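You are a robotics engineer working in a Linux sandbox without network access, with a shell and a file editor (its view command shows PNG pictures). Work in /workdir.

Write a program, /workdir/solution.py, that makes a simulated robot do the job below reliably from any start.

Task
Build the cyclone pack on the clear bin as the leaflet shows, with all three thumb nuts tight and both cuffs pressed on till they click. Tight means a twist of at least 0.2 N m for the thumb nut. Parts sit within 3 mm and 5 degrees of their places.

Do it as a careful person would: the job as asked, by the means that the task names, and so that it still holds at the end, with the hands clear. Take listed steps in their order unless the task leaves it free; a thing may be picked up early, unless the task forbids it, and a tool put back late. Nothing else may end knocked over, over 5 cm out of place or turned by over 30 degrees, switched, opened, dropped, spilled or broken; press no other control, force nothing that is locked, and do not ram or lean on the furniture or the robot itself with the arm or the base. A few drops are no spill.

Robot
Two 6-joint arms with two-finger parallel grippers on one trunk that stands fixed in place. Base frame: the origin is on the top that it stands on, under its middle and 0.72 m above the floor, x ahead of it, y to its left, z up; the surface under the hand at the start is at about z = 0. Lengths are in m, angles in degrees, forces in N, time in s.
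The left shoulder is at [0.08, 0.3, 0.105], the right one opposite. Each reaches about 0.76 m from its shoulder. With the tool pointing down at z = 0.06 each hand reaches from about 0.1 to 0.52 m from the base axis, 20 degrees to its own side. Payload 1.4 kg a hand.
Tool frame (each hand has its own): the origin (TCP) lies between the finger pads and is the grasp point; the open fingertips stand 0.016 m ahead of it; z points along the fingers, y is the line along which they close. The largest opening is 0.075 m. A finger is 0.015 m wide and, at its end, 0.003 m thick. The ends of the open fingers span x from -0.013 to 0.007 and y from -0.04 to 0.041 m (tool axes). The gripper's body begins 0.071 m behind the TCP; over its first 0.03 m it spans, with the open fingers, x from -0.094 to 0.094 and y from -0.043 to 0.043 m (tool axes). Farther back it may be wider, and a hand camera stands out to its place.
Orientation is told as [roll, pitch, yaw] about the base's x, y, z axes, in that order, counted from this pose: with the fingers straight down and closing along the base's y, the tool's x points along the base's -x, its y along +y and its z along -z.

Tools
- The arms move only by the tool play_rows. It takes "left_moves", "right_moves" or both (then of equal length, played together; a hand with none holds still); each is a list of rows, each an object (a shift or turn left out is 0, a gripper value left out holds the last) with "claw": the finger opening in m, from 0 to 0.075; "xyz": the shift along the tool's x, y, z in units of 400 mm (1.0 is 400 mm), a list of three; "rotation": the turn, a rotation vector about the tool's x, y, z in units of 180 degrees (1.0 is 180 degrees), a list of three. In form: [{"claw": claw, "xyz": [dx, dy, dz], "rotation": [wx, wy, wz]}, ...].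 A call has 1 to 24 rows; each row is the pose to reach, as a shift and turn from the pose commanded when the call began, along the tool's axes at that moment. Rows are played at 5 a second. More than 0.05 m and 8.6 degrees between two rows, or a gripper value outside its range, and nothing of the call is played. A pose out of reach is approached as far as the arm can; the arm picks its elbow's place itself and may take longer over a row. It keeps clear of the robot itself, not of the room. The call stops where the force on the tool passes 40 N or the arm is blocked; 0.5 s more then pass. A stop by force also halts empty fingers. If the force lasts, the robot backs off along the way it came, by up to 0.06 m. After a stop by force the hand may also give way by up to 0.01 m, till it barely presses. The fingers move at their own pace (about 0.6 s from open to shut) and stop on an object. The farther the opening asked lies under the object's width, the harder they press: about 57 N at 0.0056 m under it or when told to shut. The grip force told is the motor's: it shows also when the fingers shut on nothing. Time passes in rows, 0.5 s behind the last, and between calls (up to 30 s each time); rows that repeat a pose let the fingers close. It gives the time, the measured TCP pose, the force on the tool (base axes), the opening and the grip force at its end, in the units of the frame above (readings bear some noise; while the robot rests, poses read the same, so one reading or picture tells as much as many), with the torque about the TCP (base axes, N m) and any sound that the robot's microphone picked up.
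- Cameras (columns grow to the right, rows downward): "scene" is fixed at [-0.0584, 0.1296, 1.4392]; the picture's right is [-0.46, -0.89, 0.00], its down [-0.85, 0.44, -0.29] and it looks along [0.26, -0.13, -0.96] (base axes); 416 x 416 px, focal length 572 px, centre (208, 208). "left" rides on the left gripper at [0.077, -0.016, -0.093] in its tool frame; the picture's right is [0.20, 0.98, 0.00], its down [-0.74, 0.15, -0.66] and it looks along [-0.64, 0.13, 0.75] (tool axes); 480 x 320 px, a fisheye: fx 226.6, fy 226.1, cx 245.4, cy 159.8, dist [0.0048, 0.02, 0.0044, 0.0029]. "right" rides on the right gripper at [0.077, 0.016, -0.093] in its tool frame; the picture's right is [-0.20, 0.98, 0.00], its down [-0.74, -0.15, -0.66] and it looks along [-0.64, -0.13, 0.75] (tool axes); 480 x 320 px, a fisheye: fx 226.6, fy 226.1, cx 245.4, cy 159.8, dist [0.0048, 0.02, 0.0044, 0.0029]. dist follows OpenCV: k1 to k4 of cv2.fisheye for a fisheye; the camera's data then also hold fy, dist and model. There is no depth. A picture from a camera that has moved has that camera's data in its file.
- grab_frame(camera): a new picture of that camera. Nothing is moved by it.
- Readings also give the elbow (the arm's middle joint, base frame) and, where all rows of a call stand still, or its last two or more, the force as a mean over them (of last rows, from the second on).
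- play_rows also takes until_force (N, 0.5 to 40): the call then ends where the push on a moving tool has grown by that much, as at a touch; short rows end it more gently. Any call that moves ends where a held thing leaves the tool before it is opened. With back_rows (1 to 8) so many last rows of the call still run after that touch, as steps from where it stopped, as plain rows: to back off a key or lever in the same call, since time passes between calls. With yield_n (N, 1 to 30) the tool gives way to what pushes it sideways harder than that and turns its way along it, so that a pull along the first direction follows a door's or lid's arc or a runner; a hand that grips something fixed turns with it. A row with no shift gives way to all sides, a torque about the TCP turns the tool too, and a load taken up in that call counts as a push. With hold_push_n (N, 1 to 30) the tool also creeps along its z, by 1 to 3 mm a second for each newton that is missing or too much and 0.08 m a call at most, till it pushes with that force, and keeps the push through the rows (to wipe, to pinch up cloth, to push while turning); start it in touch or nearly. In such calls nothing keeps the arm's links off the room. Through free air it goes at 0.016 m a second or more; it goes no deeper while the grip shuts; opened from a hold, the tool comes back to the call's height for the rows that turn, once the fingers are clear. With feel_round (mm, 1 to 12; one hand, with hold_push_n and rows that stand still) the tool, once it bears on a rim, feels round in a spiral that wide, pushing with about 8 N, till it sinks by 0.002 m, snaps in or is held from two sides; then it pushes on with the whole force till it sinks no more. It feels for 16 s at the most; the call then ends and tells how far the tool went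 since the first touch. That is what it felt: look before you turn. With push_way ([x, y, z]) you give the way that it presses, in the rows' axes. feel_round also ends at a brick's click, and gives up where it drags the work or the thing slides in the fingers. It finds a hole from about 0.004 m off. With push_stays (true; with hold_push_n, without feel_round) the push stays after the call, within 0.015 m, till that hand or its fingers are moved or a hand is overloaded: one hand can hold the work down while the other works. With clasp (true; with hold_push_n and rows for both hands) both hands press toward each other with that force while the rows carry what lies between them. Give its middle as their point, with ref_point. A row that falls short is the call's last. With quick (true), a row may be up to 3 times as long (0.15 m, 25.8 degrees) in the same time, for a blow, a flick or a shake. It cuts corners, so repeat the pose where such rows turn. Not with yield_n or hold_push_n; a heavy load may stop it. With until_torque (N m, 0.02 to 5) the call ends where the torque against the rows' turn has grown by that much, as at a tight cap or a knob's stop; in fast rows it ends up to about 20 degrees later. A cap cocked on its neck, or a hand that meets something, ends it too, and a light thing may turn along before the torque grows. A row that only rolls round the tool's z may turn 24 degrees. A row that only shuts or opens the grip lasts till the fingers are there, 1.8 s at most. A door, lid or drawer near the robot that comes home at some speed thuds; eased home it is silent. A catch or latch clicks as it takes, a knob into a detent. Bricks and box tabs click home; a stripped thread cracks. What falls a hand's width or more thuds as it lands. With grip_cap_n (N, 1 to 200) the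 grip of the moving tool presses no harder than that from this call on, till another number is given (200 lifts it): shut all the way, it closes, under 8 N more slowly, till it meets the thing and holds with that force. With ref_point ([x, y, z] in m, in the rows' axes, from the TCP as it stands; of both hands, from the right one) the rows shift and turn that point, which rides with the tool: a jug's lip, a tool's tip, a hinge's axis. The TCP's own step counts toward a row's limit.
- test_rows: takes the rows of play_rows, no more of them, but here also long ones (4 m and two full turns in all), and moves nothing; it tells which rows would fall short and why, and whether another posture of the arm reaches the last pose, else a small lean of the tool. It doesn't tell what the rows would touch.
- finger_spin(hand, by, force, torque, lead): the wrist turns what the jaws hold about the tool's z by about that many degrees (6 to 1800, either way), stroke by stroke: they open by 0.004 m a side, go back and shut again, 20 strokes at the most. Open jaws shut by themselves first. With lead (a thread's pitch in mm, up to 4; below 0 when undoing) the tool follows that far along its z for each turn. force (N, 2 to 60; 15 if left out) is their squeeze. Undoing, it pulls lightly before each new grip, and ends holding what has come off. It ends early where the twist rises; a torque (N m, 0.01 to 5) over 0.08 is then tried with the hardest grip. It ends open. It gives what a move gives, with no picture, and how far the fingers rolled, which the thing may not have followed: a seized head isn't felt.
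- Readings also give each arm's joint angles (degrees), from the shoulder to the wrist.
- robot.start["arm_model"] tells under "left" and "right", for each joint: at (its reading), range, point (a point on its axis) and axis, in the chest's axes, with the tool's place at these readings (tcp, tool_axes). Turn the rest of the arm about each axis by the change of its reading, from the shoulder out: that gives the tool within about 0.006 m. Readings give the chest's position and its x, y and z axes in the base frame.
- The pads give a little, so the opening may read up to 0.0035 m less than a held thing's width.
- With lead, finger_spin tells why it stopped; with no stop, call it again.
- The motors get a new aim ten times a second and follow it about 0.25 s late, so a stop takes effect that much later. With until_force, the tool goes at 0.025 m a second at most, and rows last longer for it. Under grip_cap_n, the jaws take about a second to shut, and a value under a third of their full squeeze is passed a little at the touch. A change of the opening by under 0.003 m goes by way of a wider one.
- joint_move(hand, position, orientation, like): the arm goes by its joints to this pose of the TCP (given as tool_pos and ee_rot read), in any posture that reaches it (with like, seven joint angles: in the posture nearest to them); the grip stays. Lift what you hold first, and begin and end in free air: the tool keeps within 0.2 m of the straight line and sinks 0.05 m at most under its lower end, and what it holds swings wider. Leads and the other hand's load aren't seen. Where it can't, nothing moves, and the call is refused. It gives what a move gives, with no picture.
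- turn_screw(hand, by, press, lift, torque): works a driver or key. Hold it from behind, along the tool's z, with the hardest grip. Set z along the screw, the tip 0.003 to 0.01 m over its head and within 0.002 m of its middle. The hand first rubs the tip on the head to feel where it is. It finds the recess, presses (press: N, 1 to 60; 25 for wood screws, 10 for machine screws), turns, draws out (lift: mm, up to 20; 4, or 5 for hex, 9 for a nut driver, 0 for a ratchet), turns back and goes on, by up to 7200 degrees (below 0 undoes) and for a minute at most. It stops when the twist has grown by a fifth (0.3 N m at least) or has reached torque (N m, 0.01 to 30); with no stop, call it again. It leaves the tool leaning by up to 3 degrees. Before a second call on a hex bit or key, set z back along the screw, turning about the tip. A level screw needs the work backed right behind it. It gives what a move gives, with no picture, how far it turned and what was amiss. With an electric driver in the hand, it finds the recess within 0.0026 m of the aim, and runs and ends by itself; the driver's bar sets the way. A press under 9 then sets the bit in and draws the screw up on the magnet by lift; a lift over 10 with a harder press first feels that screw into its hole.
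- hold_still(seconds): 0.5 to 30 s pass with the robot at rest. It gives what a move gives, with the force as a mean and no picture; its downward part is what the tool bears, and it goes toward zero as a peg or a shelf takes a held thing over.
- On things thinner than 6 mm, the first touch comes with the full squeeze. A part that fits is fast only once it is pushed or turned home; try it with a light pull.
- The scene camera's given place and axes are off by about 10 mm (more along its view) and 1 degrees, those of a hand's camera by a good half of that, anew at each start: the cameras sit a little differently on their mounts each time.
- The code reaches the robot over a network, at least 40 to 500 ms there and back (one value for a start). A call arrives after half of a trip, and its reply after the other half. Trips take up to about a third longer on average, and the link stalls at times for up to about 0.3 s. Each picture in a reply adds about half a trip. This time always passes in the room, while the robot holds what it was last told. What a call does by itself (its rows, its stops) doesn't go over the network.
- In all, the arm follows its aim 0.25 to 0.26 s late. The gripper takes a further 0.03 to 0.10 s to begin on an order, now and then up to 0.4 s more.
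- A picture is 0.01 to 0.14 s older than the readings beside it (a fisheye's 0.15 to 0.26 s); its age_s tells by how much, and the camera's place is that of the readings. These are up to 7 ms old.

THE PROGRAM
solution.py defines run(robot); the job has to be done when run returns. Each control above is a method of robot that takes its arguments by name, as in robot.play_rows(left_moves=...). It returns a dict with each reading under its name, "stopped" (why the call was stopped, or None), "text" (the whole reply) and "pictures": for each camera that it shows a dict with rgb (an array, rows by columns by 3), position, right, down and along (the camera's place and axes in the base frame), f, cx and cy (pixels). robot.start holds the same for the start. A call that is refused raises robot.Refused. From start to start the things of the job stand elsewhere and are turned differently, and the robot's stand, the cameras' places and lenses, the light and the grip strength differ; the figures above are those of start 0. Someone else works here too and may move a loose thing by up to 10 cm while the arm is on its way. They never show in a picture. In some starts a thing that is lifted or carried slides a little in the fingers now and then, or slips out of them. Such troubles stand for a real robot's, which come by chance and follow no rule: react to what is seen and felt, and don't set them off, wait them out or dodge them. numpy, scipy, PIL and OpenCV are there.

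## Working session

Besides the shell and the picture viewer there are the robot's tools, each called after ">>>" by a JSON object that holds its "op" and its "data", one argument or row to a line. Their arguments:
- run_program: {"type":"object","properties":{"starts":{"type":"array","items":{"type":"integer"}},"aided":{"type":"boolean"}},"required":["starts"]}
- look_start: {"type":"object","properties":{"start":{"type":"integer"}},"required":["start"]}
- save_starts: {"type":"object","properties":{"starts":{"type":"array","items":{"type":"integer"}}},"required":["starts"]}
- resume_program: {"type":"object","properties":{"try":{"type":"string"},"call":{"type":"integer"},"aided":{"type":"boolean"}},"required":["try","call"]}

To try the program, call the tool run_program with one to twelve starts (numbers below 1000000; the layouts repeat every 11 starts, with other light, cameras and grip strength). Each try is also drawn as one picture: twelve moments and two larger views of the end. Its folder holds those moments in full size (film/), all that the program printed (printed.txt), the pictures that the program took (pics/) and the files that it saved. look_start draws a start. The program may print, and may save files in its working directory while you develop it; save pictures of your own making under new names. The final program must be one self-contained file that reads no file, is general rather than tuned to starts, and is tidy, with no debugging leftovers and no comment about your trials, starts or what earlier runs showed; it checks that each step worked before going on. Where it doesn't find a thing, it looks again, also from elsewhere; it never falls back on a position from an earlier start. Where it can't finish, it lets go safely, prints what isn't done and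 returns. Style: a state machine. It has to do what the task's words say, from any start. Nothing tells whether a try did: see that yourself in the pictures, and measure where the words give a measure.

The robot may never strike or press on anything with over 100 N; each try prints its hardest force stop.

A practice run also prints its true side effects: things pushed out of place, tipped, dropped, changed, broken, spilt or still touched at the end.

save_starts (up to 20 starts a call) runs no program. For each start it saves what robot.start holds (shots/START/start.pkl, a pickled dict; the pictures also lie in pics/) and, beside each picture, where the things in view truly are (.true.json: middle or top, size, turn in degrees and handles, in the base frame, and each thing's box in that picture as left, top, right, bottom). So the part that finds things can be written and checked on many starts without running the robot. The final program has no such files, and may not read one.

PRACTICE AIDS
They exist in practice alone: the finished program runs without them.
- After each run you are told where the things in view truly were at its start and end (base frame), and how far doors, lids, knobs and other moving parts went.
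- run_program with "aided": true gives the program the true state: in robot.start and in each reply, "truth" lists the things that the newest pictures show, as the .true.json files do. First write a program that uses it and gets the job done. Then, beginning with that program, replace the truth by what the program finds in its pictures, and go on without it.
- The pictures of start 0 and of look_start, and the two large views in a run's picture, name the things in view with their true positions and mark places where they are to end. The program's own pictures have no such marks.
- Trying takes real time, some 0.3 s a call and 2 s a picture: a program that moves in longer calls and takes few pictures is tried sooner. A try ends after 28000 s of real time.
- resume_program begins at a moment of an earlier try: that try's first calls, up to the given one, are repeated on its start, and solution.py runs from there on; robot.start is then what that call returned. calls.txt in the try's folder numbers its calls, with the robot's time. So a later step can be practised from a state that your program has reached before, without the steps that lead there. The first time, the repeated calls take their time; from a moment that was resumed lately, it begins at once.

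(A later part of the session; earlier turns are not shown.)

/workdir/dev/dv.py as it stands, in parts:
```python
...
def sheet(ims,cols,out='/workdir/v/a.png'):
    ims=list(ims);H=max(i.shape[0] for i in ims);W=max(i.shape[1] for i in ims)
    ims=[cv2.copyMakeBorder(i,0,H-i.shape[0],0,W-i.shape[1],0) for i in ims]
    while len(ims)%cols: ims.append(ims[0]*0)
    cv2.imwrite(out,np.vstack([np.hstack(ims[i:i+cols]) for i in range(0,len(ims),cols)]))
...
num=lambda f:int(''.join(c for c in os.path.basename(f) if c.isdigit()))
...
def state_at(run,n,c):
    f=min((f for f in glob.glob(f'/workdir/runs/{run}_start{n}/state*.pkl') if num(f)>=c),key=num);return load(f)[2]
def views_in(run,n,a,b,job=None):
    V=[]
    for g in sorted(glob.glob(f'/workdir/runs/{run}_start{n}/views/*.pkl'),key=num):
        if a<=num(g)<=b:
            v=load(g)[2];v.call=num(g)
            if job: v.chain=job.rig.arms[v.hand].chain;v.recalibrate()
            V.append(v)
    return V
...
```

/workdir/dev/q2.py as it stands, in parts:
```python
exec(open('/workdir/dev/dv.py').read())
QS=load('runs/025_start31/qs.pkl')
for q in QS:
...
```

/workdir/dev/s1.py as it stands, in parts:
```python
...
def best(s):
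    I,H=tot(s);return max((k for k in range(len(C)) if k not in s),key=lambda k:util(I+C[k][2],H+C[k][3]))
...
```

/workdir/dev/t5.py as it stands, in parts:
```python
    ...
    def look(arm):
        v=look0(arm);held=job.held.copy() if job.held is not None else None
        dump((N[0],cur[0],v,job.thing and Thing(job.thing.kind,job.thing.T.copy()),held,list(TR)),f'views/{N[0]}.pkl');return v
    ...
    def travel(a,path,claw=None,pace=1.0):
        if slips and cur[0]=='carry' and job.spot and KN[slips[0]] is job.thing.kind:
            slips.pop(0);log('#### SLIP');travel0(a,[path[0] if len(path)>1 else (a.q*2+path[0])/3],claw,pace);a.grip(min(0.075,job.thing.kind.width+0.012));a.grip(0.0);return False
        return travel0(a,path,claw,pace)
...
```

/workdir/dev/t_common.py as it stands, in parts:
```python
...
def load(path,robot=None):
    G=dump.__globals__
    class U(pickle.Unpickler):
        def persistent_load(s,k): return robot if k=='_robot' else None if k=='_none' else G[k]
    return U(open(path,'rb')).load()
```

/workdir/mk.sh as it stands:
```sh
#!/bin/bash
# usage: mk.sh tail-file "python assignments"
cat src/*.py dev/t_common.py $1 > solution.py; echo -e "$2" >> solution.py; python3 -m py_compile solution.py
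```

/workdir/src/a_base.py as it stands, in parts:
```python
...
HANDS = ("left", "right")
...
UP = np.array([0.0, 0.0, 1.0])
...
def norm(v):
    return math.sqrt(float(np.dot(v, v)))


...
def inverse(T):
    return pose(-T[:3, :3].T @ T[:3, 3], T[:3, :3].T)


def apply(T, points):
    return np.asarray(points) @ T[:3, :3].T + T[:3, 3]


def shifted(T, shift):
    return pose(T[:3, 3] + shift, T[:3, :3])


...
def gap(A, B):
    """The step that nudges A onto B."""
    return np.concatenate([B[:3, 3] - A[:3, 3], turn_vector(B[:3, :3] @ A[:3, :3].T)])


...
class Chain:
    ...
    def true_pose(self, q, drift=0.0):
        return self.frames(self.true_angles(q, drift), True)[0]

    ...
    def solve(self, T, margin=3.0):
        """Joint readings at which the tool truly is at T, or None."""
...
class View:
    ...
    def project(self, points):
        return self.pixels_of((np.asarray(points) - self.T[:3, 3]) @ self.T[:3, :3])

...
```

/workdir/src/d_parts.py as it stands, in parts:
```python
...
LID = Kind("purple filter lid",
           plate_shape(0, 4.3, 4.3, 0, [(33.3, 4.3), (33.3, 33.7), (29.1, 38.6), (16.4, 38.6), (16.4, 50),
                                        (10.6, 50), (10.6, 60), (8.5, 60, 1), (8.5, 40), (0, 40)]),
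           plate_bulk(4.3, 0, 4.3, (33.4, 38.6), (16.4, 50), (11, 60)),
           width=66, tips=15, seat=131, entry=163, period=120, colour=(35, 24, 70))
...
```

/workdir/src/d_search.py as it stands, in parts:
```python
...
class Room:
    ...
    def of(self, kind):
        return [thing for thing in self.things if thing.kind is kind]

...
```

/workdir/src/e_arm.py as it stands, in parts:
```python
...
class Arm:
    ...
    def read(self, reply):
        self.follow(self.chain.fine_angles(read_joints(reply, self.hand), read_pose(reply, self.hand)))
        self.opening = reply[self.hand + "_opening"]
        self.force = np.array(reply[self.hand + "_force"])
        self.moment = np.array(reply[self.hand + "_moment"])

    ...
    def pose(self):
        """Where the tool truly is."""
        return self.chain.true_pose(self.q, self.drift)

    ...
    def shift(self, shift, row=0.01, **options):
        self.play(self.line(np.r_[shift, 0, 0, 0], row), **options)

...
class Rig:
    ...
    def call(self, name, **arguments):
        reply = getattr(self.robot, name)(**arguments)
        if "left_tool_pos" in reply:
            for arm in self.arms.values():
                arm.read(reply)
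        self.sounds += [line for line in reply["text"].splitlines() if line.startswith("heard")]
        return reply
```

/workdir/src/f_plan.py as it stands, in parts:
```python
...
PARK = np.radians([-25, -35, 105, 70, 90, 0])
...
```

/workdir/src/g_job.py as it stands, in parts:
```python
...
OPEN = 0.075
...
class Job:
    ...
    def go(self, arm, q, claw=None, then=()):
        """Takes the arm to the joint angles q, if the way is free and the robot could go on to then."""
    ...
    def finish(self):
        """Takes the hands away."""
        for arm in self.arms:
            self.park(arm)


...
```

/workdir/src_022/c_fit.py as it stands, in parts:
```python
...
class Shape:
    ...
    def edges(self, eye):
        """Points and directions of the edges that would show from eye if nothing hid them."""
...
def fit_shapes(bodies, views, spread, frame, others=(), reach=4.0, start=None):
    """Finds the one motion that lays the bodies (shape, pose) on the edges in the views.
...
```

```bash
cd /workdir; cat > dev/q3.py <<'E'
exec(open('/workdir/dev/dv.py').read())
import collections
for run,n in [('025',31),('025',25),('024',12),('024',13),('024',14),('024',15),('024',16),('024',17),('024',18),('024',19)]:
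    R=[]
    for g in sorted(glob.glob(f'/workdir/runs/{run}_start{n}/views/*.pkl'),key=num):
        d=load(g);v=d[2];R.append((num(g),d[1],v.hand,v.on_tool,np.degrees(v.q)))
    out=[]
    for h in HANDS:
        Q=[r for r in R if r[2]==h];ref=Q[0][3]
        G=np.array([gap(ref,r[3]) for r in Q]);G-=np.median(G,0)
        for r,g in zip(Q,G):
            a,b=norm(g[:3])*1e3,np.degrees(norm(g[3:]))
            if a>0.6 or b>0.15: out.append((r[0],r[1],round(a,1),round(b,2),int(r[4][2])))
    print(run,n,len(R),len(out),out[:12])
E
python3 dev/q3.py; python3 - <<'E'
import glob,json
f=sorted(glob.glob('/workdir/runs/025_start31/pics/*.json'))
print(len(f),f[:3]); print(open(f[5]).read()[:900])
E
```

```text
025 31 226 64 [(380, 'insert', 1.3, np.float64(0.2), 58), (395, 'verify', 0.8, np.float64(0.09), 55), (56, 'survey', 0.7, np.float64(0.08), 93), (58, 'survey', 0.6, np.float64(0.09), 67), (60, 'survey', 0.8, np.float64(0.05), 57), (62, 'survey', 0.8, np.float64(0.04), 44), (85, 'pick', 0.7, np.float64(0.08), 90), (122, 'carry', 0.6, np.float64(0.07), 130), (136, 'pick', 0.7, np.float64(0.12), 130), (224, 'pick', 0.8, np.float64(0.09), 66), (241, 'search', 0.7, np.float64(0.08), 107), (244, 'search', 0.7, np.float64(0.05), 64)]
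025 25 169 19 [(32, 'survey', 0.7, np.float64(0.11), 79), (90, 'carry', 0.3, np.float64(0.18), 124), (94, 'set_down', 0.8, np.float64(0.13), 120), (209, 'insert', 0.6, np.float64(0.11), 62), (330, 'insert', 0.6, np.float64(0.06), 73), (385, 'insert', 0.7, np.float64(0.14), 56), (440, 'carry', 1.0, np.float64(0.13), 90), (528, 'verify', 0.7, np.float64(0.15), 33), (548, 'search', 0.6, np.float64(0.1), 91), (177, 'insert', 0.6, np.float64(0.1), 86), (471, 'insert', 0.9, np.float64(0.12), 58), (486, 'verify', 1.2, np.float64(0.11), 62)]
024 12 130 29 [(8, 'survey', 0.3, np.float64(0.17), 120), (10, 'survey', 0.5, np.float64(0.16), 120), (20, 'survey', 0.5, np.float64(0.17), 67), (30, 'survey', 0.5, np.float64(0.19), 71), (32, 'survey', 0.5, np.float64(0.26), 78), (91, 'carry', 1.0, np.float64(0.09), 86), (211, 'verify', 1.0, np.float64(0.11), 59), (252, 'carry', 1.1, np.float64(0.04), 116), (257, 'insert', 0.6, np.float64(0.15), 72), (396, 'pick', 0.5, np.float64(0.2), 93), (407, 'carry', 0.4, np.float64(0.23), 97), (461, 'carry', 0.9, np.float64(0.11), 83)]
024 13 161 23 [(32, 'survey', 0.5, np.float64(0.2), 78), (850, 'verify', 0.3, np.float64(0.16), 66), (4, 'survey', 0.6, np.float64(0.03), 73), (46, 'survey', 0.7, np.float64(0.13), 120), (68, 'survey', 0.8, np.float64(0.18), 71), (70, 'survey', 0.6, np.float64(0.17), 78), (119, 'search', 0.4, np.float64(0.19), 105), (122, 'search', 0.8, np.float64(0.11), 83), (125, 'search', 1.0, np.float64(0.14), 55), (159, 'verify', 1.3, np.float64(0.14), 87), (226, 'verify', 0.7, np.float64(0.08), 74), (269, 'carry', 0.9, np.float64(0.14), 130)]
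024 14 139 17 [(32, 'survey', 0.9, np.float64(0.04), 78), (148, 'carry', 0.4, np.float64(0.18), 92), (153, 'insert', 0.8, np.float64(0.08), 64), (248, 'insert', 0.7, np.float64(0.15), 63), (323, 'pick', 0.7, np.float64(0.02), 48), (468, 'carry', 0.9, np.float64(0.45), 29), (56, 'survey', 0.7, np.float64(0.06), 93), (60, 'survey', 0.7, np.float64(0.02), 57), (93, 'carry', 0.7, np.float64(0.14), 74), (137, 'verify', 0.9, np.float64(0.12), 85), (419, 'insert', 0.8, np.float64(0.05), 64), (440, 'carry', 0.4, np.float64(0.17), 131)]
024 15 155 30 [(32, 'survey', 0.6, np.float64(0.08), 78), (37, 'survey', 0.8, np.float64(0.2), 67), (154, 'search', 0.8, np.float64(0.11), 56), (194, 'verify', 1.1, np.float64(0.02), 62), (285, 'verify', 0.6, np.float64(0.08), 68), (384, 'carry', 0.4, np.float64(0.16), 101), (387, 'insert', 0.6, np.float64(0.06), 66), (404, 'verify', 1.0, np.float64(0.09), 72), (525, 'insert', 0.7, np.float64(0.04), 53), (605, 'carry', 0.6, np.float64(0.08), 55), (58, 'survey', 0.6, np.float64(0.04), 67), (64, 'survey', 0.7, np.float64(0.04), 45)]
024 16 164 36 [(32, 'survey', 0.8, np.float64(0.21), 78), (108, 'verify', 0.6, np.float64(0.06), 57), (171, 'pick', 0.5, np.float64(0.16), 127), (261, 'carry', 1.1, np.float64(0.14), 90), (291, 'carry', 0.7, np.float64(0.28), 122), (451, 'search', 0.4, np.float64(0.16), 107), (454, 'search', 0.6, np.float64(0.16), 103), (457, 'search', 0.5, np.float64(0.18), 90), (562, 'carry', 0.7, np.float64(0.09), 25), (658, 'carry', 2.3, np.float64(0.27), 25), (675, 'verify', 0.6, np.float64(0.17), 36), (681, 'verify', 0.6, np.float64(0.16), 46)]
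024 17 160 25 [(32, 'survey', 0.5, np.float64(0.17), 78), (431, 'verify', 1.0, np.float64(0.12), 55), (831, 'verify', 0.7, np.float64(0.08), 56), (46, 'survey', 0.7, np.float64(0.1), 121), (48, 'survey', 0.8, np.float64(0.12), 121), (62, 'survey', 0.6, np.float64(0.03), 44), (68, 'survey', 0.6, np.float64(0.1), 71), (70, 'survey', 0.7, np.float64(0.12), 78), (85, 'pick', 0.8, np.float64(0.1), 68), (90, 'carry', 0.6, np.float64(0.05), 68), (307, 'pick', 0.9, np.float64(0.1), 136), (314, 'carry', 0.7, np.float64(0.03), 135)]
024 18 138 23 [(32, 'survey', 1.1, np.float64(0.12), 78), (206, 'insert', 0.7, np.float64(0.03), 57), (254, 'verify', 0.8, np.float64(0.08), 62), (432, 'verify', 0.6, np.float64(0.07), 54), (962, 'tighten', 0.8, np.float64(0.2), 69), (54, 'survey', 0.6, np.float64(0.04), 81), (64, 'survey', 0.6, np.float64(0.04), 44), (68, 'survey', 0.6, np.float64(0.08), 70), (70, 'survey', 1.0, np.float64(0.09), 78), (137, 'search', 0.8, np.float64(0.06), 95), (140, 'search', 1.2, np.float64(0.07), 55), (147, 'search', 0.8, np.float64(0.08), 53)]
024 19 137 18 [(32, 'survey', 0.2, np.float64(0.16), 78), (182, 'search', 0.3, np.float64(0.17), 116), (254, 'verify', 0.8, np.float64(0.06), 67), (419, 'carry', 1.1, np.float64(0.1), 103), (56, 'survey', 0.9, np.float64(0.06), 93), (58, 'survey', 0.7, np.float64(0.07), 67), (68, 'survey', 0.6, np.float64(0.14), 70), (70, 'survey', 1.1, np.float64(0.16), 79), (93, 'carry', 1.0, np.float64(0.07), 54), (134, 'verify', 0.7, np.float64(0.07), 88), (137, 'pick', 0.7, np.float64(0.13), 89), (143, 'carry', 0.7, np.float64(0.07), 88)]
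229 ['/workdir/runs/025_start31/pics/000_left.json', '/workdir/runs/025_start31/pics/000_right.json', '/workdir/runs/025_start31/pics/000_scene.json']
{"position": [0.1159, 0.2242, 0.2178], "right": [-0.5963, 0.7984, -0.0836], "down": [0.3224, 0.3335, 0.8859], "along": [0.7351, 0.5014, -0.4563], "f": 226.6, "cx": 245.4, "cy": 159.8, "fy": 226.1, "dist": [0.0048, 0.02, 0.0044, 0.0029], "model": "fisheye", "age_s": 0.254}
```

```bash
cd /workdir; cat > dev/q4.py <<'E'
exec(open('/workdir/dev/dv.py').read())
import collections
fs=glob.glob('/workdir/runs/*/log.pkl');print(len(fs),sorted(fs)[:2])
for f in sorted(fs)[:4]:
    try:
        log=pickle.load(open(f,'rb'))
        for k,c,r in log:
            if k=='pic': print(f,list(r.keys()),r['text'][:400]);break
    except Exception as e: print(f,e)
for run,n in [('025',31),('024',16)]:
    R=[]
    for g in sorted(glob.glob(f'/workdir/runs/{run}_start{n}/views/*.pkl'),key=num):
        d=load(g);v=d[2];R.append((num(g),d[1],v.hand,v.on_tool,np.degrees(v.q)))
    for h in HANDS:
        Q=[r for r in R if r[2]==h];ref=Q[0][3]
        G=np.array([gap(ref,r[3]) for r in Q]);G-=np.median(G,0)
        print(h,(np.percentile(np.abs(G),[50,80,95,100],axis=0)*np.r_[[1e3]*3,[57.3]*3]).round(2))
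        print([(r[0],r[1],(g*np.r_[[1e3]*3,[57.3]*3]).round(1).tolist()) for r,g in zip(Q,G) if norm(g[:3])>1.5e-3][:20])
E
python3 dev/q4.py
```

```text
27 ['/workdir/runs/004_start0/log.pkl', '/workdir/runs/004_start2/log.pkl']
/workdir/runs/004_start0/log.pkl ['stopped', 'text', 'taken', 'truth', 'pictures'] taken
/workdir/runs/004_start2/log.pkl ['stopped', 'text', 'taken', 'truth', 'pictures'] taken
/workdir/runs/004_start5/log.pkl ['stopped', 'text', 'taken', 'truth', 'pictures'] taken
/workdir/runs/005_start0/log.pkl ['stopped', 'text', 'taken', 'truth', 'pictures'] taken
left [[0.14 0.09 0.1  0.02 0.02 0.01]
 [0.25 0.2  0.2  0.03 0.03 0.03]
 [0.37 0.33 0.34 0.04 0.09 0.04]
 [0.68 0.97 0.47 0.05 0.16 0.11]]
[]
right [[0.4  0.14 0.14 0.03 0.03 0.02]
 [0.57 0.31 0.3  0.05 0.06 0.04]
 [0.8  0.63 0.54 0.08 0.11 0.06]
 [2.03 0.98 0.83 0.1  0.56 0.13]]
[(540, 'pick', [-2.0, 1.0, -0.6, 0.0, -0.4, -0.1]), (708, 'pick', [-1.3, 0.2, -0.8, 0.1, -0.4, -0.0]), (813, 'pick', [2.0, 0.3, 0.8, -0.0, 0.6, 0.0])]
left [[0.13 0.15 0.1  0.03 0.05 0.02]
 [0.24 0.33 0.23 0.05 0.09 0.05]
 [0.42 0.44 0.43 0.1  0.15 0.07]
 [1.05 1.29 1.6  0.19 0.27 0.12]]
[(658, 'carry', [-1.0, 1.3, 1.6, -0.2, 0.1, -0.1])]
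right [[0.2  0.21 0.14 0.03 0.04 0.03]
 [0.46 0.44 0.25 0.07 0.09 0.05]
 [0.61 0.65 0.34 0.13 0.14 0.07]
 [0.73 0.99 0.63 0.18 0.17 0.11]]
[]
```

```bash
cd /workdir; cat > dev/q5.py <<'E'
exec(open('/workdir/dev/dv.py').read())
job=state_at('025',31,726)
lid=job.room.of(LID)[0];ims=[]
QS={q[0]:q for q in load('runs/025_start31/qs.pkl')}
for c in (540,561,582,603,624,645,666,687,708,729,750,771):
    v=views_in('025',31,c,c,job)[0]
    im=v.rgb[:,:,::-1].copy()
    p,_=LID.shape.edges(apply(inverse(lid.T),v.T[:3,3]));p=apply(lid.T,p)
    for u in v.project(p): cv2.circle(im,(int(u[0]),int(u[1])),0,(0,255,0),-1)
    cv2.putText(im,str(c),(3,14),0,0.5,(0,255,255),1);ims.append(im[:,60:420])
    print(c,np.degrees(v.q).round(1),QS[c-1][6],QS[c-1][7],v.T[:3,3].round(4))
sheet(ims,4)
E
python3 dev/q5.py
```

```text
540 [ 3.8 60.1 26.3 66.2 87.3 -5.3] [-5.9  0.4 -2.1] [-0.01 -0.08 -0.04] [ 0.5126 -0.2565  0.1167]
561 [ 3.9 60.1 26.7 65.9 87.3 -5.7] [-4.8 -0.7 -2.2] [-0.02 -0.04  0.  ] [ 0.5121 -0.2577  0.1149]
582 [ 3.9 59.6 25.7 66.1 87.3 -5.6] [-6.9 -0.3 -1.8] [-0.01 -0.07 -0.01] [ 0.5123 -0.2573  0.1212]
603 [ 4.  60.5 25.4 66.2 87.3 -5.5] [-4.6 -0.1 -0.5] [-0.01 -0.08 -0.03] [ 0.5126 -0.2564  0.1157]
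624 [ 3.9 61.1 24.3 67.  87.3 -5.4] [-1.2 -0.1 -0.6] [-0.01 -0.02 -0.04] [ 0.5123 -0.2569  0.1152]
645 [ 4.  61.1 24.2 67.1 87.3 -5.6] [-5.7 -0.7 -1.6] [-0.02 -0.11  0.02] [ 0.5126 -0.257   0.1161]
666 [ 4.  60.7 25.1 66.7 87.3 -5.5] [-6.  -0.1 -2.2] [ 0.01 -0.08  0.  ] [ 0.5121 -0.2566  0.1158]
687 [ 4.  61.3 22.6 67.8 87.4 -5.3] [-5.  -0.9 -1.7] [ 0.03 -0.05  0.  ] [ 0.5127 -0.2565  0.1207]
708 [ 4.  59.4 27.2 65.3 87.5 -5.5] [-5.9 -1.1 -1.8] [-0.01 -0.04  0.01] [ 0.5127 -0.2565  0.118 ]
729 [ 4.1 60.8 23.5 67.2 87.4 -5.5] [-5.7 -0.8 -2.3] [ 0.01 -0.05  0.03] [ 0.5127 -0.2564  0.121 ]
750 [ 4.  60.1 26.  66.  87.3 -5.5] [-6.9 -0.4 -1.9] [-0.02 -0.07  0.01] [ 0.5125 -0.2568  0.117 ]
771 [ 3.9 60.  25.1 66.3 87.3 -5.5] [-6.1 -0.7 -1.8] [ 0.02 -0.06 -0.01] [ 0.5124 -0.2569  0.1206]
```

View /workdir/v/a.png

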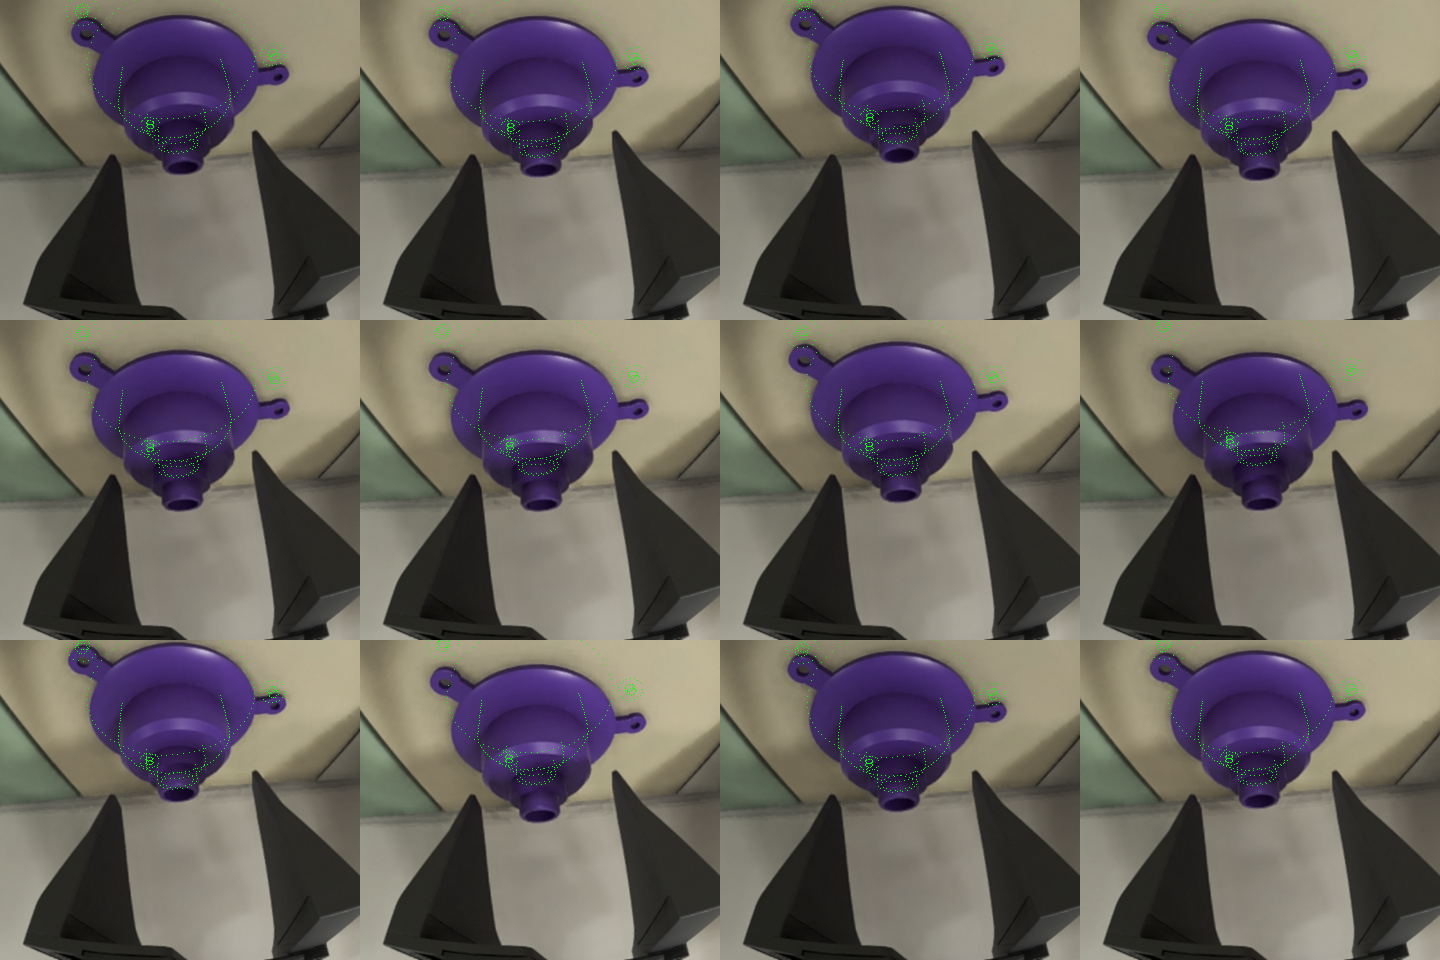

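```bash
cd /workdir; cat src/c_fit.py | sed -n 130,226p; cat > dev/q6.py <<'E'
exec(open('/workdir/dev/dv.py').read())
job=state_at('025',31,726)
lid=job.room.of(LID)[0];ims=[]
for c in (540,561,582,603,666,708,750,771,624,729):
    v=views_in('025',31,c,c,job)[0];best=None
    for a in (0,0.04,0.08,0.12,0.16):
      for z in (0,-0.01,0.01,0.02):
        f=fit_shapes([(LID.shape,lid.T)],[v],[0.02]*3+[0.1]*3,pose(v.T[:3,3]),reach=10,start=[0,0,z,0,-a,0])
        if best is None or f.quality>best.quality: best=f
    Tc=inverse(best.T)@v.T;g=gap(v.T,Tc)
    print(c,round(best.quality,2),(g*np.r_[[1e3]*3,[57.3]*3]).round(1))
import json
for c in (726,729):
    for f in sorted(glob.glob('runs/025_start31/pics/*right.json'))[-40:-34]: print(f,json.load(open(f))['age_s'])
    break
E
python3 dev/q6.py
```

```text
    flat = pixels.reshape(-1, 2)
    if not len(flat):
        return np.zeros(pixels.shape[:-1] + image.shape[2:], image.dtype)
    padded = np.zeros((-(-len(flat) // 512) * 512, 2), np.float32)
    padded[:len(flat)] = flat
    values = cv2.remap(image, padded.reshape(-1, 512, 2), None, cv2.INTER_LINEAR)
    return values.reshape((-1,) + image.shape[2:])[:len(flat)].reshape(pixels.shape[:-1] + image.shape[2:])


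class Trace:
    """The edges of a shape that show in one view, and the picture's edges beside them."""

    STEP = 0.5

    def __init__(self, view, shape, T, others=(), reach=4.0):
        self.view = view
        eye = view.T[:3, 3]
        points, ways = shape.edges(apply(inverse(T), eye))
        pixels = view.project(apply(T, points))
        keep = np.flatnonzero(view.shows(apply(T, points)))
        keep = keep[~hidden_by([(shape, T), *others], apply(T, points[keep]), eye)]
        self.points, self.pixels = points[keep], pixels[keep]
        along = view.project(apply(T, self.points + 0.1 * MM * ways[keep])) - self.pixels
        along /= np.linalg.norm(along, axis=1)[:, None] + 1e-12
        self.normals = np.c_[-along[:, 1], along[:, 0]]
        self.offsets = np.arange(-reach - self.STEP, reach + self.STEP + 0.01, self.STEP)
        spots = self.pixels[:, None, :] + self.offsets[:, None] * self.normals[:, None, :]
        slopes = sample(view.slopes(), spots).reshape(len(keep), len(self.offsets), 2, 3) / 20
        across = np.linalg.norm(np.einsum("nkac,na->nkc", slopes, self.normals), axis=2)
        sideways = np.linalg.norm(np.einsum("nkac,na->nkc", slopes, along), axis=2)
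        left, middle, right = across[:, :-2], across[:, 1:-1], across[:, 2:]
        peak = (middle > left) & (middle >= right) & (middle > 1.3 * sideways[:, 1:-1])
        peak &= view.inside(spots[:, 1:-1])
        bend = np.minimum(left + right - 2 * middle, -1e-6)
        self.found = self.offsets[1:-1] + self.STEP * np.clip(0.5 * (left - right) / bend, -0.5, 0.5)
        strength = np.where(peak, middle, 0)
        self.trust = strength ** 2 / (strength ** 2 + 5.0 ** 2)
        self.trust *= np.sqrt(strength / (strength.max(1, keepdims=True, initial=0) + 1e-6))

    def moved(self, T):
        """How far each edge point has moved across its edge when the shape is at T."""
        return ((self.view.project(apply(T, self.points)) - self.pixels) * self.normals).sum(1)

    def match(self, moved, width):
        """Distance to the likeliest picture edge and the weight that it deserves."""
        miss = self.found - moved[:, None]
        weight = self.trust / (1 + (miss / width) ** 2) ** 2
        rows, best = np.arange(len(miss)), weight.argmax(1)
        return miss[rows, best], weight[rows, best]


class Fit:
    """Result of a fit: the motion, the share of edges found, their number and what stays unsure."""

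    def __init__(self, T, quality, count, spread, step):
        self.T, self.quality, self.count, self.spread, self.step = T, quality, count, spread, step


def fit_shapes(bodies, views, spread, frame, others=(), reach=4.0, start=None):
    """Finds the one motion that lays the bodies (shape, pose) on the edges in the views.

    spread tells how large it may be: three shifts and three turns in the axes of frame.
    The search begins at start. The result's T is the motion.
    """
    spread = np.maximum(np.array(spread, float), 1e-7)
    free = np.flatnonzero(spread > 1e-6)
    back = inverse(frame)

    def motion(x):
        return frame @ pose(x[:3], turn(x[3:])) @ back

    x = np.zeros(6) if start is None else np.array(start, float)
    quality, count, H = 0.0, 0, np.diag(spread[free] ** -2.0)
    for span, widths in ((reach, (0.7 * reach, 0.5 * reach, 0.35 * reach, 1.2)), (2.5, (1.2, 0.9, 0.7, 0.7))):
        moved = [(shape, motion(x) @ T) for shape, T in bodies]
        traces = [(Trace(view, shape, T, [*others, *moved[:k], *moved[k + 1:]], span), bodies[k][1])
                  for view in views for k, (shape, T) in enumerate(moved)]
        traces = [(trace, T) for trace, T in traces if len(trace.points) >= 6]
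        if not traces:
            return Fit(motion(x), 0.0, 0, spread, x)
        count = sum(len(trace.points) for trace, _ in traces)
        J = np.stack([np.concatenate([trace.moved(motion(x + 1e-5 * np.eye(6)[k]) @ T) for trace, T in traces])
                      for k in free], 1) * 1e5
        traces = [trace for trace, _ in traces]
        bounds = np.cumsum([len(trace.points) for trace in traces])[:-1]
        share = np.concatenate([np.full(len(t.points), min(1.0, 80 / len(t.points))) for t in traces])
        begun = x.copy()
        for width in np.repeat(widths, 2):
            shifts = np.split(J @ (x - begun)[free], bounds)
            miss, weight = map(np.concatenate, zip(*[t.match(m, width) for t, m in zip(traces, shifts)]))
            quality = float(weight.mean())
            weight = weight * share / max(0.6, 0.6 * width) ** 2
            H = J.T @ (J * weight[:, None]) + np.diag(spread[free] ** -2.0)
            x[free] += np.linalg.solve(H, J.T @ (weight * miss) - x[free] / spread[free] ** 2)
    left = np.zeros(6)
    left[free] = np.sqrt(np.diag(np.linalg.inv(H)))
    return Fit(motion(x), quality, count, left, x)
540 0.56 [-5.3 -1.  -6.4 -0.2  2.  -0.1]
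561 0.56 [-4.7  0.6 -6.3 -0.2  1.7  0. ]
582 0.58 [-4.4  0.4 -6.  -0.1  1.9 -0. ]
603 0.57 [-5.7  0.1 -8.2 -0.2  2.2  0. ]
666 0.57 [-6.  -0.2 -8.5 -0.2  2.3 -0.1]
708 0.56 [-3.   0.1 -3.8 -0.1  1.3 -0. ]
750 0.57 [-4.5  0.2 -6.3 -0.1  1.7  0. ]
771 0.57 [-5.   0.2 -7.3 -0.2  2.2 -0. ]
624 0.57 [ -7.5  -0.1 -11.   -0.2   3.   -0. ]
729 0.58 [ -8.2   0.2 -12.3  -0.3   3.4  -0. ]
runs/025_start31/pics/815_right.json 0.231
runs/025_start31/pics/818_right.json 0.261
runs/025_start31/pics/821_right.json 0.232
runs/025_start31/pics/824_right.json 0.261
runs/025_start31/pics/828_right.json 0.235
runs/025_start31/pics/831_right.json 0.256
```

```bash
cd /workdir; cat dev/t_common.py; ls runs/025_start31/state*.pkl | sort -V | head -3; cat > dev/t6.py <<'E'
def run(robot):
    c,state,job=load('/workdir/runs/025_start31/FIRST',robot)
    for a in job.arms: a.in_step=False;a.read(robot.start)
    for a in job.arms: a.travel([PARK],OPEN)
    arm=job.rig.arms['right'];lid=job.room.of(LID)[0]
    def show(tag):
        v=arm.look();best=None
        for a in (0,0.04,0.08):
            for z in (0,0.01):
                f=fit_shapes([(LID.shape,lid.T)],[v],[0.02]*3+[0.1]*3,pose(v.T[:3,3]),reach=10,start=[0,0,z,0,-a,0])
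                if best is None or f.quality>best.quality: best=f
        g=gap(v.T,inverse(best.T)@v.T)
        print(tag,np.degrees(arm.q).round(1).tolist(),v.T[:3,3].round(4).tolist(),round(best.quality,2),(g*np.r_[[1e3]*3,[57.3]*3]).round(1).tolist(),arm.force.tolist())
    q0=np.radians([4,59.5,25.5,66,87.3,-5.5]);T0=arm.chain.true_pose(q0)
    for dx in (0,-0.004,-0.008,-0.014,-0.022,0.003):
        q=arm.chain.solve(shifted(T0,[dx,0,0]),0.0)
        job.go(arm,np.radians([9.5,36.4,65.1,46.3,112.6,-84.3]),OPEN)
        print('---',dx,np.degrees(q).round(1),job.go(arm,q,OPEN))
        show('first');show('again');job.rig.call('hold_still',seconds=1.0);show('held')
        if dx==0:
            for _ in range(3): job.rig.call('hold_still',seconds=0.55);show('held')
            arm.shift(UP*0.002);show('up');arm.shift(-UP*0.004);show('down')
    job.finish()
E
F=$(basename $(ls runs/025_start31/state*.pkl | sort -V | head -1)); sed -i "s/FIRST/$F/" dev/t6.py; ./mk.sh dev/t6.py ""
```

```text
import pickle
np.set_printoptions(suppress=True,linewidth=200)
KN=dict(tube=TUBE,shroud=SHROUD,carrier=CARRIER,cone=CONE,gasket=GASKET,plate=PLATE,filter=FILTER,sleeve=SLEEVE,lid=LID,nut=NUT,green=INLET_CUFF,yellow=OUTLET_CUFF,bin=BIN)
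def dump(obj,path):
    G=dump.__globals__;ids={id(v):k for k,v in G.items() if isinstance(v,Kind) or (isinstance(v,type) and v.__module__==Kind.__module__)}
    class P(pickle.Pickler):
        def persistent_id(s,o):
            if id(o) in ids: return ids[id(o)]
            if type(o).__name__=='Robot' or hasattr(o,'play_rows') and not isinstance(o,type): return '_robot'
            if callable(o) and getattr(o,'__name__','')=='counted': return '_none'
        def reducer_override(s,o):
            if isinstance(o,View): return (object.__new__,(View,),dict(o.__dict__,gradient=None))
            if id(type(o)) in ids: return (object.__new__,(type(o),),o.__dict__)
            return NotImplemented
    with open(path,'wb') as f: P(f).dump(obj)
def load(path,robot=None):
    G=dump.__globals__
    class U(pickle.Unpickler):
        def persistent_load(s,k): return robot if k=='_robot' else None if k=='_none' else G[k]
    return U(open(path,'rb')).load()
runs/025_start31/state82.pkl
runs/025_start31/state113.pkl
runs/025_start31/state133.pkl
```

>>> {"op": "run_program", "data": {
  "starts": [31],
  "aided": true
}}

```text
start 31: the program crashed; ended at 79 s after 56 calls; force stops 0; side effects: none; picture: runs/026_start31/film.png
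truly, at the start (base frame, m): red dust tube middle [0.113, 0.075, 0.039], turned 95.0 degrees; mesh shroud middle [0.276, 0.152, 0.026], turned 149.0 degrees; black cone carrier middle [0.207, 0.28, 0.022], turned 94.0 degrees; purple cone middle [0.203, 0.146, 0.022], turned -7.0 degrees; purple cone middle [0.228, -0.071, 0.022], turned 174.0 degrees; purple cone middle [0.52, -0.209, 0.022], turned 84.0 degrees; purple cone middle [0.518, -0.261, 0.022], turned -175.0 degrees; purple cone middle [0.188, 0.027, 0.022], turned 10.0 degrees; orange gasket middle [0.42, 0.28, 0.008], turned 25.0 degrees; grey vortex plate middle [0.416, -0.245, 0.018], turned -90.0 degrees; white pleated filter middle [0.353, -0.125, 0.016], turned 161.0 degrees; blue foam sleeve middle [0.457, -0.123, 0.016], turned -81.0 degrees; purple filter lid middle [0.637, -0.262, 0.03], turned -110.0 degrees; thumb nut middle [0.248, 0.037, 0.008], turned -127.0 degrees; thumb nut middle [0.486, 0.029, 0.008], turned -9.0 degrees; thumb nut middle [0.524, -0.077, 0.008], turned -168.0 degrees
truly, at the end (base frame, m): red dust tube middle [0.113, 0.075, 0.039], turned 95.0 degrees; mesh shroud middle [0.276, 0.152, 0.026], turned 149.0 degrees; black cone carrier middle [0.207, 0.28, 0.022], turned 94.0 degrees; purple cone middle [0.203, 0.146, 0.022], turned -7.0 degrees; purple cone middle [0.228, -0.071, 0.022], turned 174.0 degrees; purple cone middle [0.52, -0.209, 0.022], turned 84.0 degrees; purple cone middle [0.518, -0.261, 0.022], turned -175.0 degrees; purple cone middle [0.188, 0.027, 0.022], turned 10.0 degrees; orange gasket middle [0.42, 0.28, 0.008], turned 25.0 degrees; grey vortex plate middle [0.416, -0.245, 0.018], turned -90.0 degrees; white pleated filter middle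 [0.353, -0.125, 0.016], turned 161.0 degrees; blue foam sleeve middle [0.457, -0.123, 0.016], turned -81.0 degrees; purple filter lid middle [0.637, -0.262, 0.03], turned -110.0 degrees; thumb nut middle [0.248, 0.037, 0.008], turned -127.0 degrees; thumb nut middle [0.486, 0.029, 0.008], turned -9.0 degrees; thumb nut middle [0.524, -0.077, 0.008], turned -168.0 degrees
.2559, 0.126] 0.53 [-3.1, 0.7, -1.7, -0.2, 0.5, -0.3] [-6.4, 0.1, -0.8]
down [4.1, 59.5, 26.7, 65.4, 87.5, -5.5] [0.5126, -0.2562, 0.118] 0.51 [-1.8, 0.6, -0.9, -0.1, 0.3, -0.1] [6.4, 0.4, 1.2]
--- -0.004 [ 4.  56.3 31.7 63.  87.3 -5.5] True
first [4.1, 56.0, 31.8, 62.6, 87.2, -5.5] [0.51, -0.2558, 0.1245] 0.53 [-0.3, 0.7, -0.5, -0.0, 0.5, -0.2] [-8.1, -0.2, -1.4]
again [4.1, 56.0, 31.8, 62.6, 87.2, -5.5] [0.51, -0.2558, 0.1245] 0.52 [-0.3, 0.6, -0.4, 0.0, 0.5, -0.2] [-8.1, -0.2, -1.4]
held [4.1, 56.0, 31.7, 62.6, 87.3, -5.5] [0.5101, -0.2559, 0.1242] 0.53 [-0.4, 0.8, -0.2, -0.1, 0.4, -0.3] [-2.4, 0.1, -0.2]
--- -0.008 [ 4.1 53.9 36.3 60.9 87.3 -5.4] True
first [4.1, 53.7, 36.6, 60.6, 87.4, -5.5] [0.505, -0.256, 0.1222] 0.53 [-0.0, 0.3, -0.0, -0.0, 0.4, -0.1] [-4.5, -0.4, -2.0]
again [4.1, 53.7, 36.6, 60.6, 87.4, -5.5] [0.5051, -0.256, 0.1222] 0.54 [-0.0, 0.2, 0.0, 0.0, 0.5, -0.1] [-4.5, -0.4, -2.0]
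held [4.1, 53.8, 36.5, 60.7, 87.4, -5.5] [0.5051, -0.256, 0.1223] 0.56 [0.3, 0.4, 0.2, -0.0, 0.6, -0.2] [-3.1, 0.2, -1.2]
--- -0.014 [ 4.1 50.9 41.7 58.3 87.3 -5.4] True
first [4.3, 50.9, 41.2, 58.7, 87.7, -5.8] [0.4993, -0.2566, 0.1245] 0.53 [0.3, 0.2, -0.0, -0.0, 0.4, -0.1] [1.0, 0.3, 0.4]
again [4.3, 50.9, 41.2, 58.7, 87.7, -5.8] [0.4993, -0.2566, 0.1245] 0.54 [0.2, 0.1, -0.1, 0.0, 0.4, -0.1] [1.0, 0.3, 0.4]
held [4.3, 51.0, 41.1, 58.7, 87.7, -5.8] [0.4994, -0.2568, 0.1245] 0.55 [0.2, 0.2, -0.1, -0.0, 0.3, -0.1] [-1.9, 0.2, -1.0]
--- -0.022 [ 4.2 47.6 47.7 55.7 87.4 -5.3] True
first [4.3, 47.2, 47.8, 55.6, 87.6, -5.6] [0.4906, -0.2566, 0.1249] 0.58 [0.3, 0.5, -0.1, -0.0, 0.3, -0.1] [-2.7, 0.0, -1.4]
again [4.3, 47.2, 47.8, 55.6, 87.6, -5.6] [0.4906, -0.2565, 0.1249] 0.58 [0.3, 0.6, -0.0, -0.1, 0.3, -0.1] [-2.7, 0.0, -1.4]
held [4.3, 47.2, 47.8, 55.6, 87.6, -5.6] [0.4906, -0.2566, 0.1249] 0.57 [0.4, 0.5, 0.0, -0.0, 0.3, -0.1] [-2.7, -0.2, -0.3]
AttributeError: 'NoneType' object has no attribute 'degrees'

The above exception was the direct cause of the following exception:

Traceback (most recent call last):
  File "solution.py", line 2431, in run
    print('---',dx,np.degrees(q).round(1),job.go(arm,q,OPEN))
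                   ~~~~~~~~~~^^^
TypeError: loop of ufunc does not support argument 0 of type NoneType which has no callable degrees method
```

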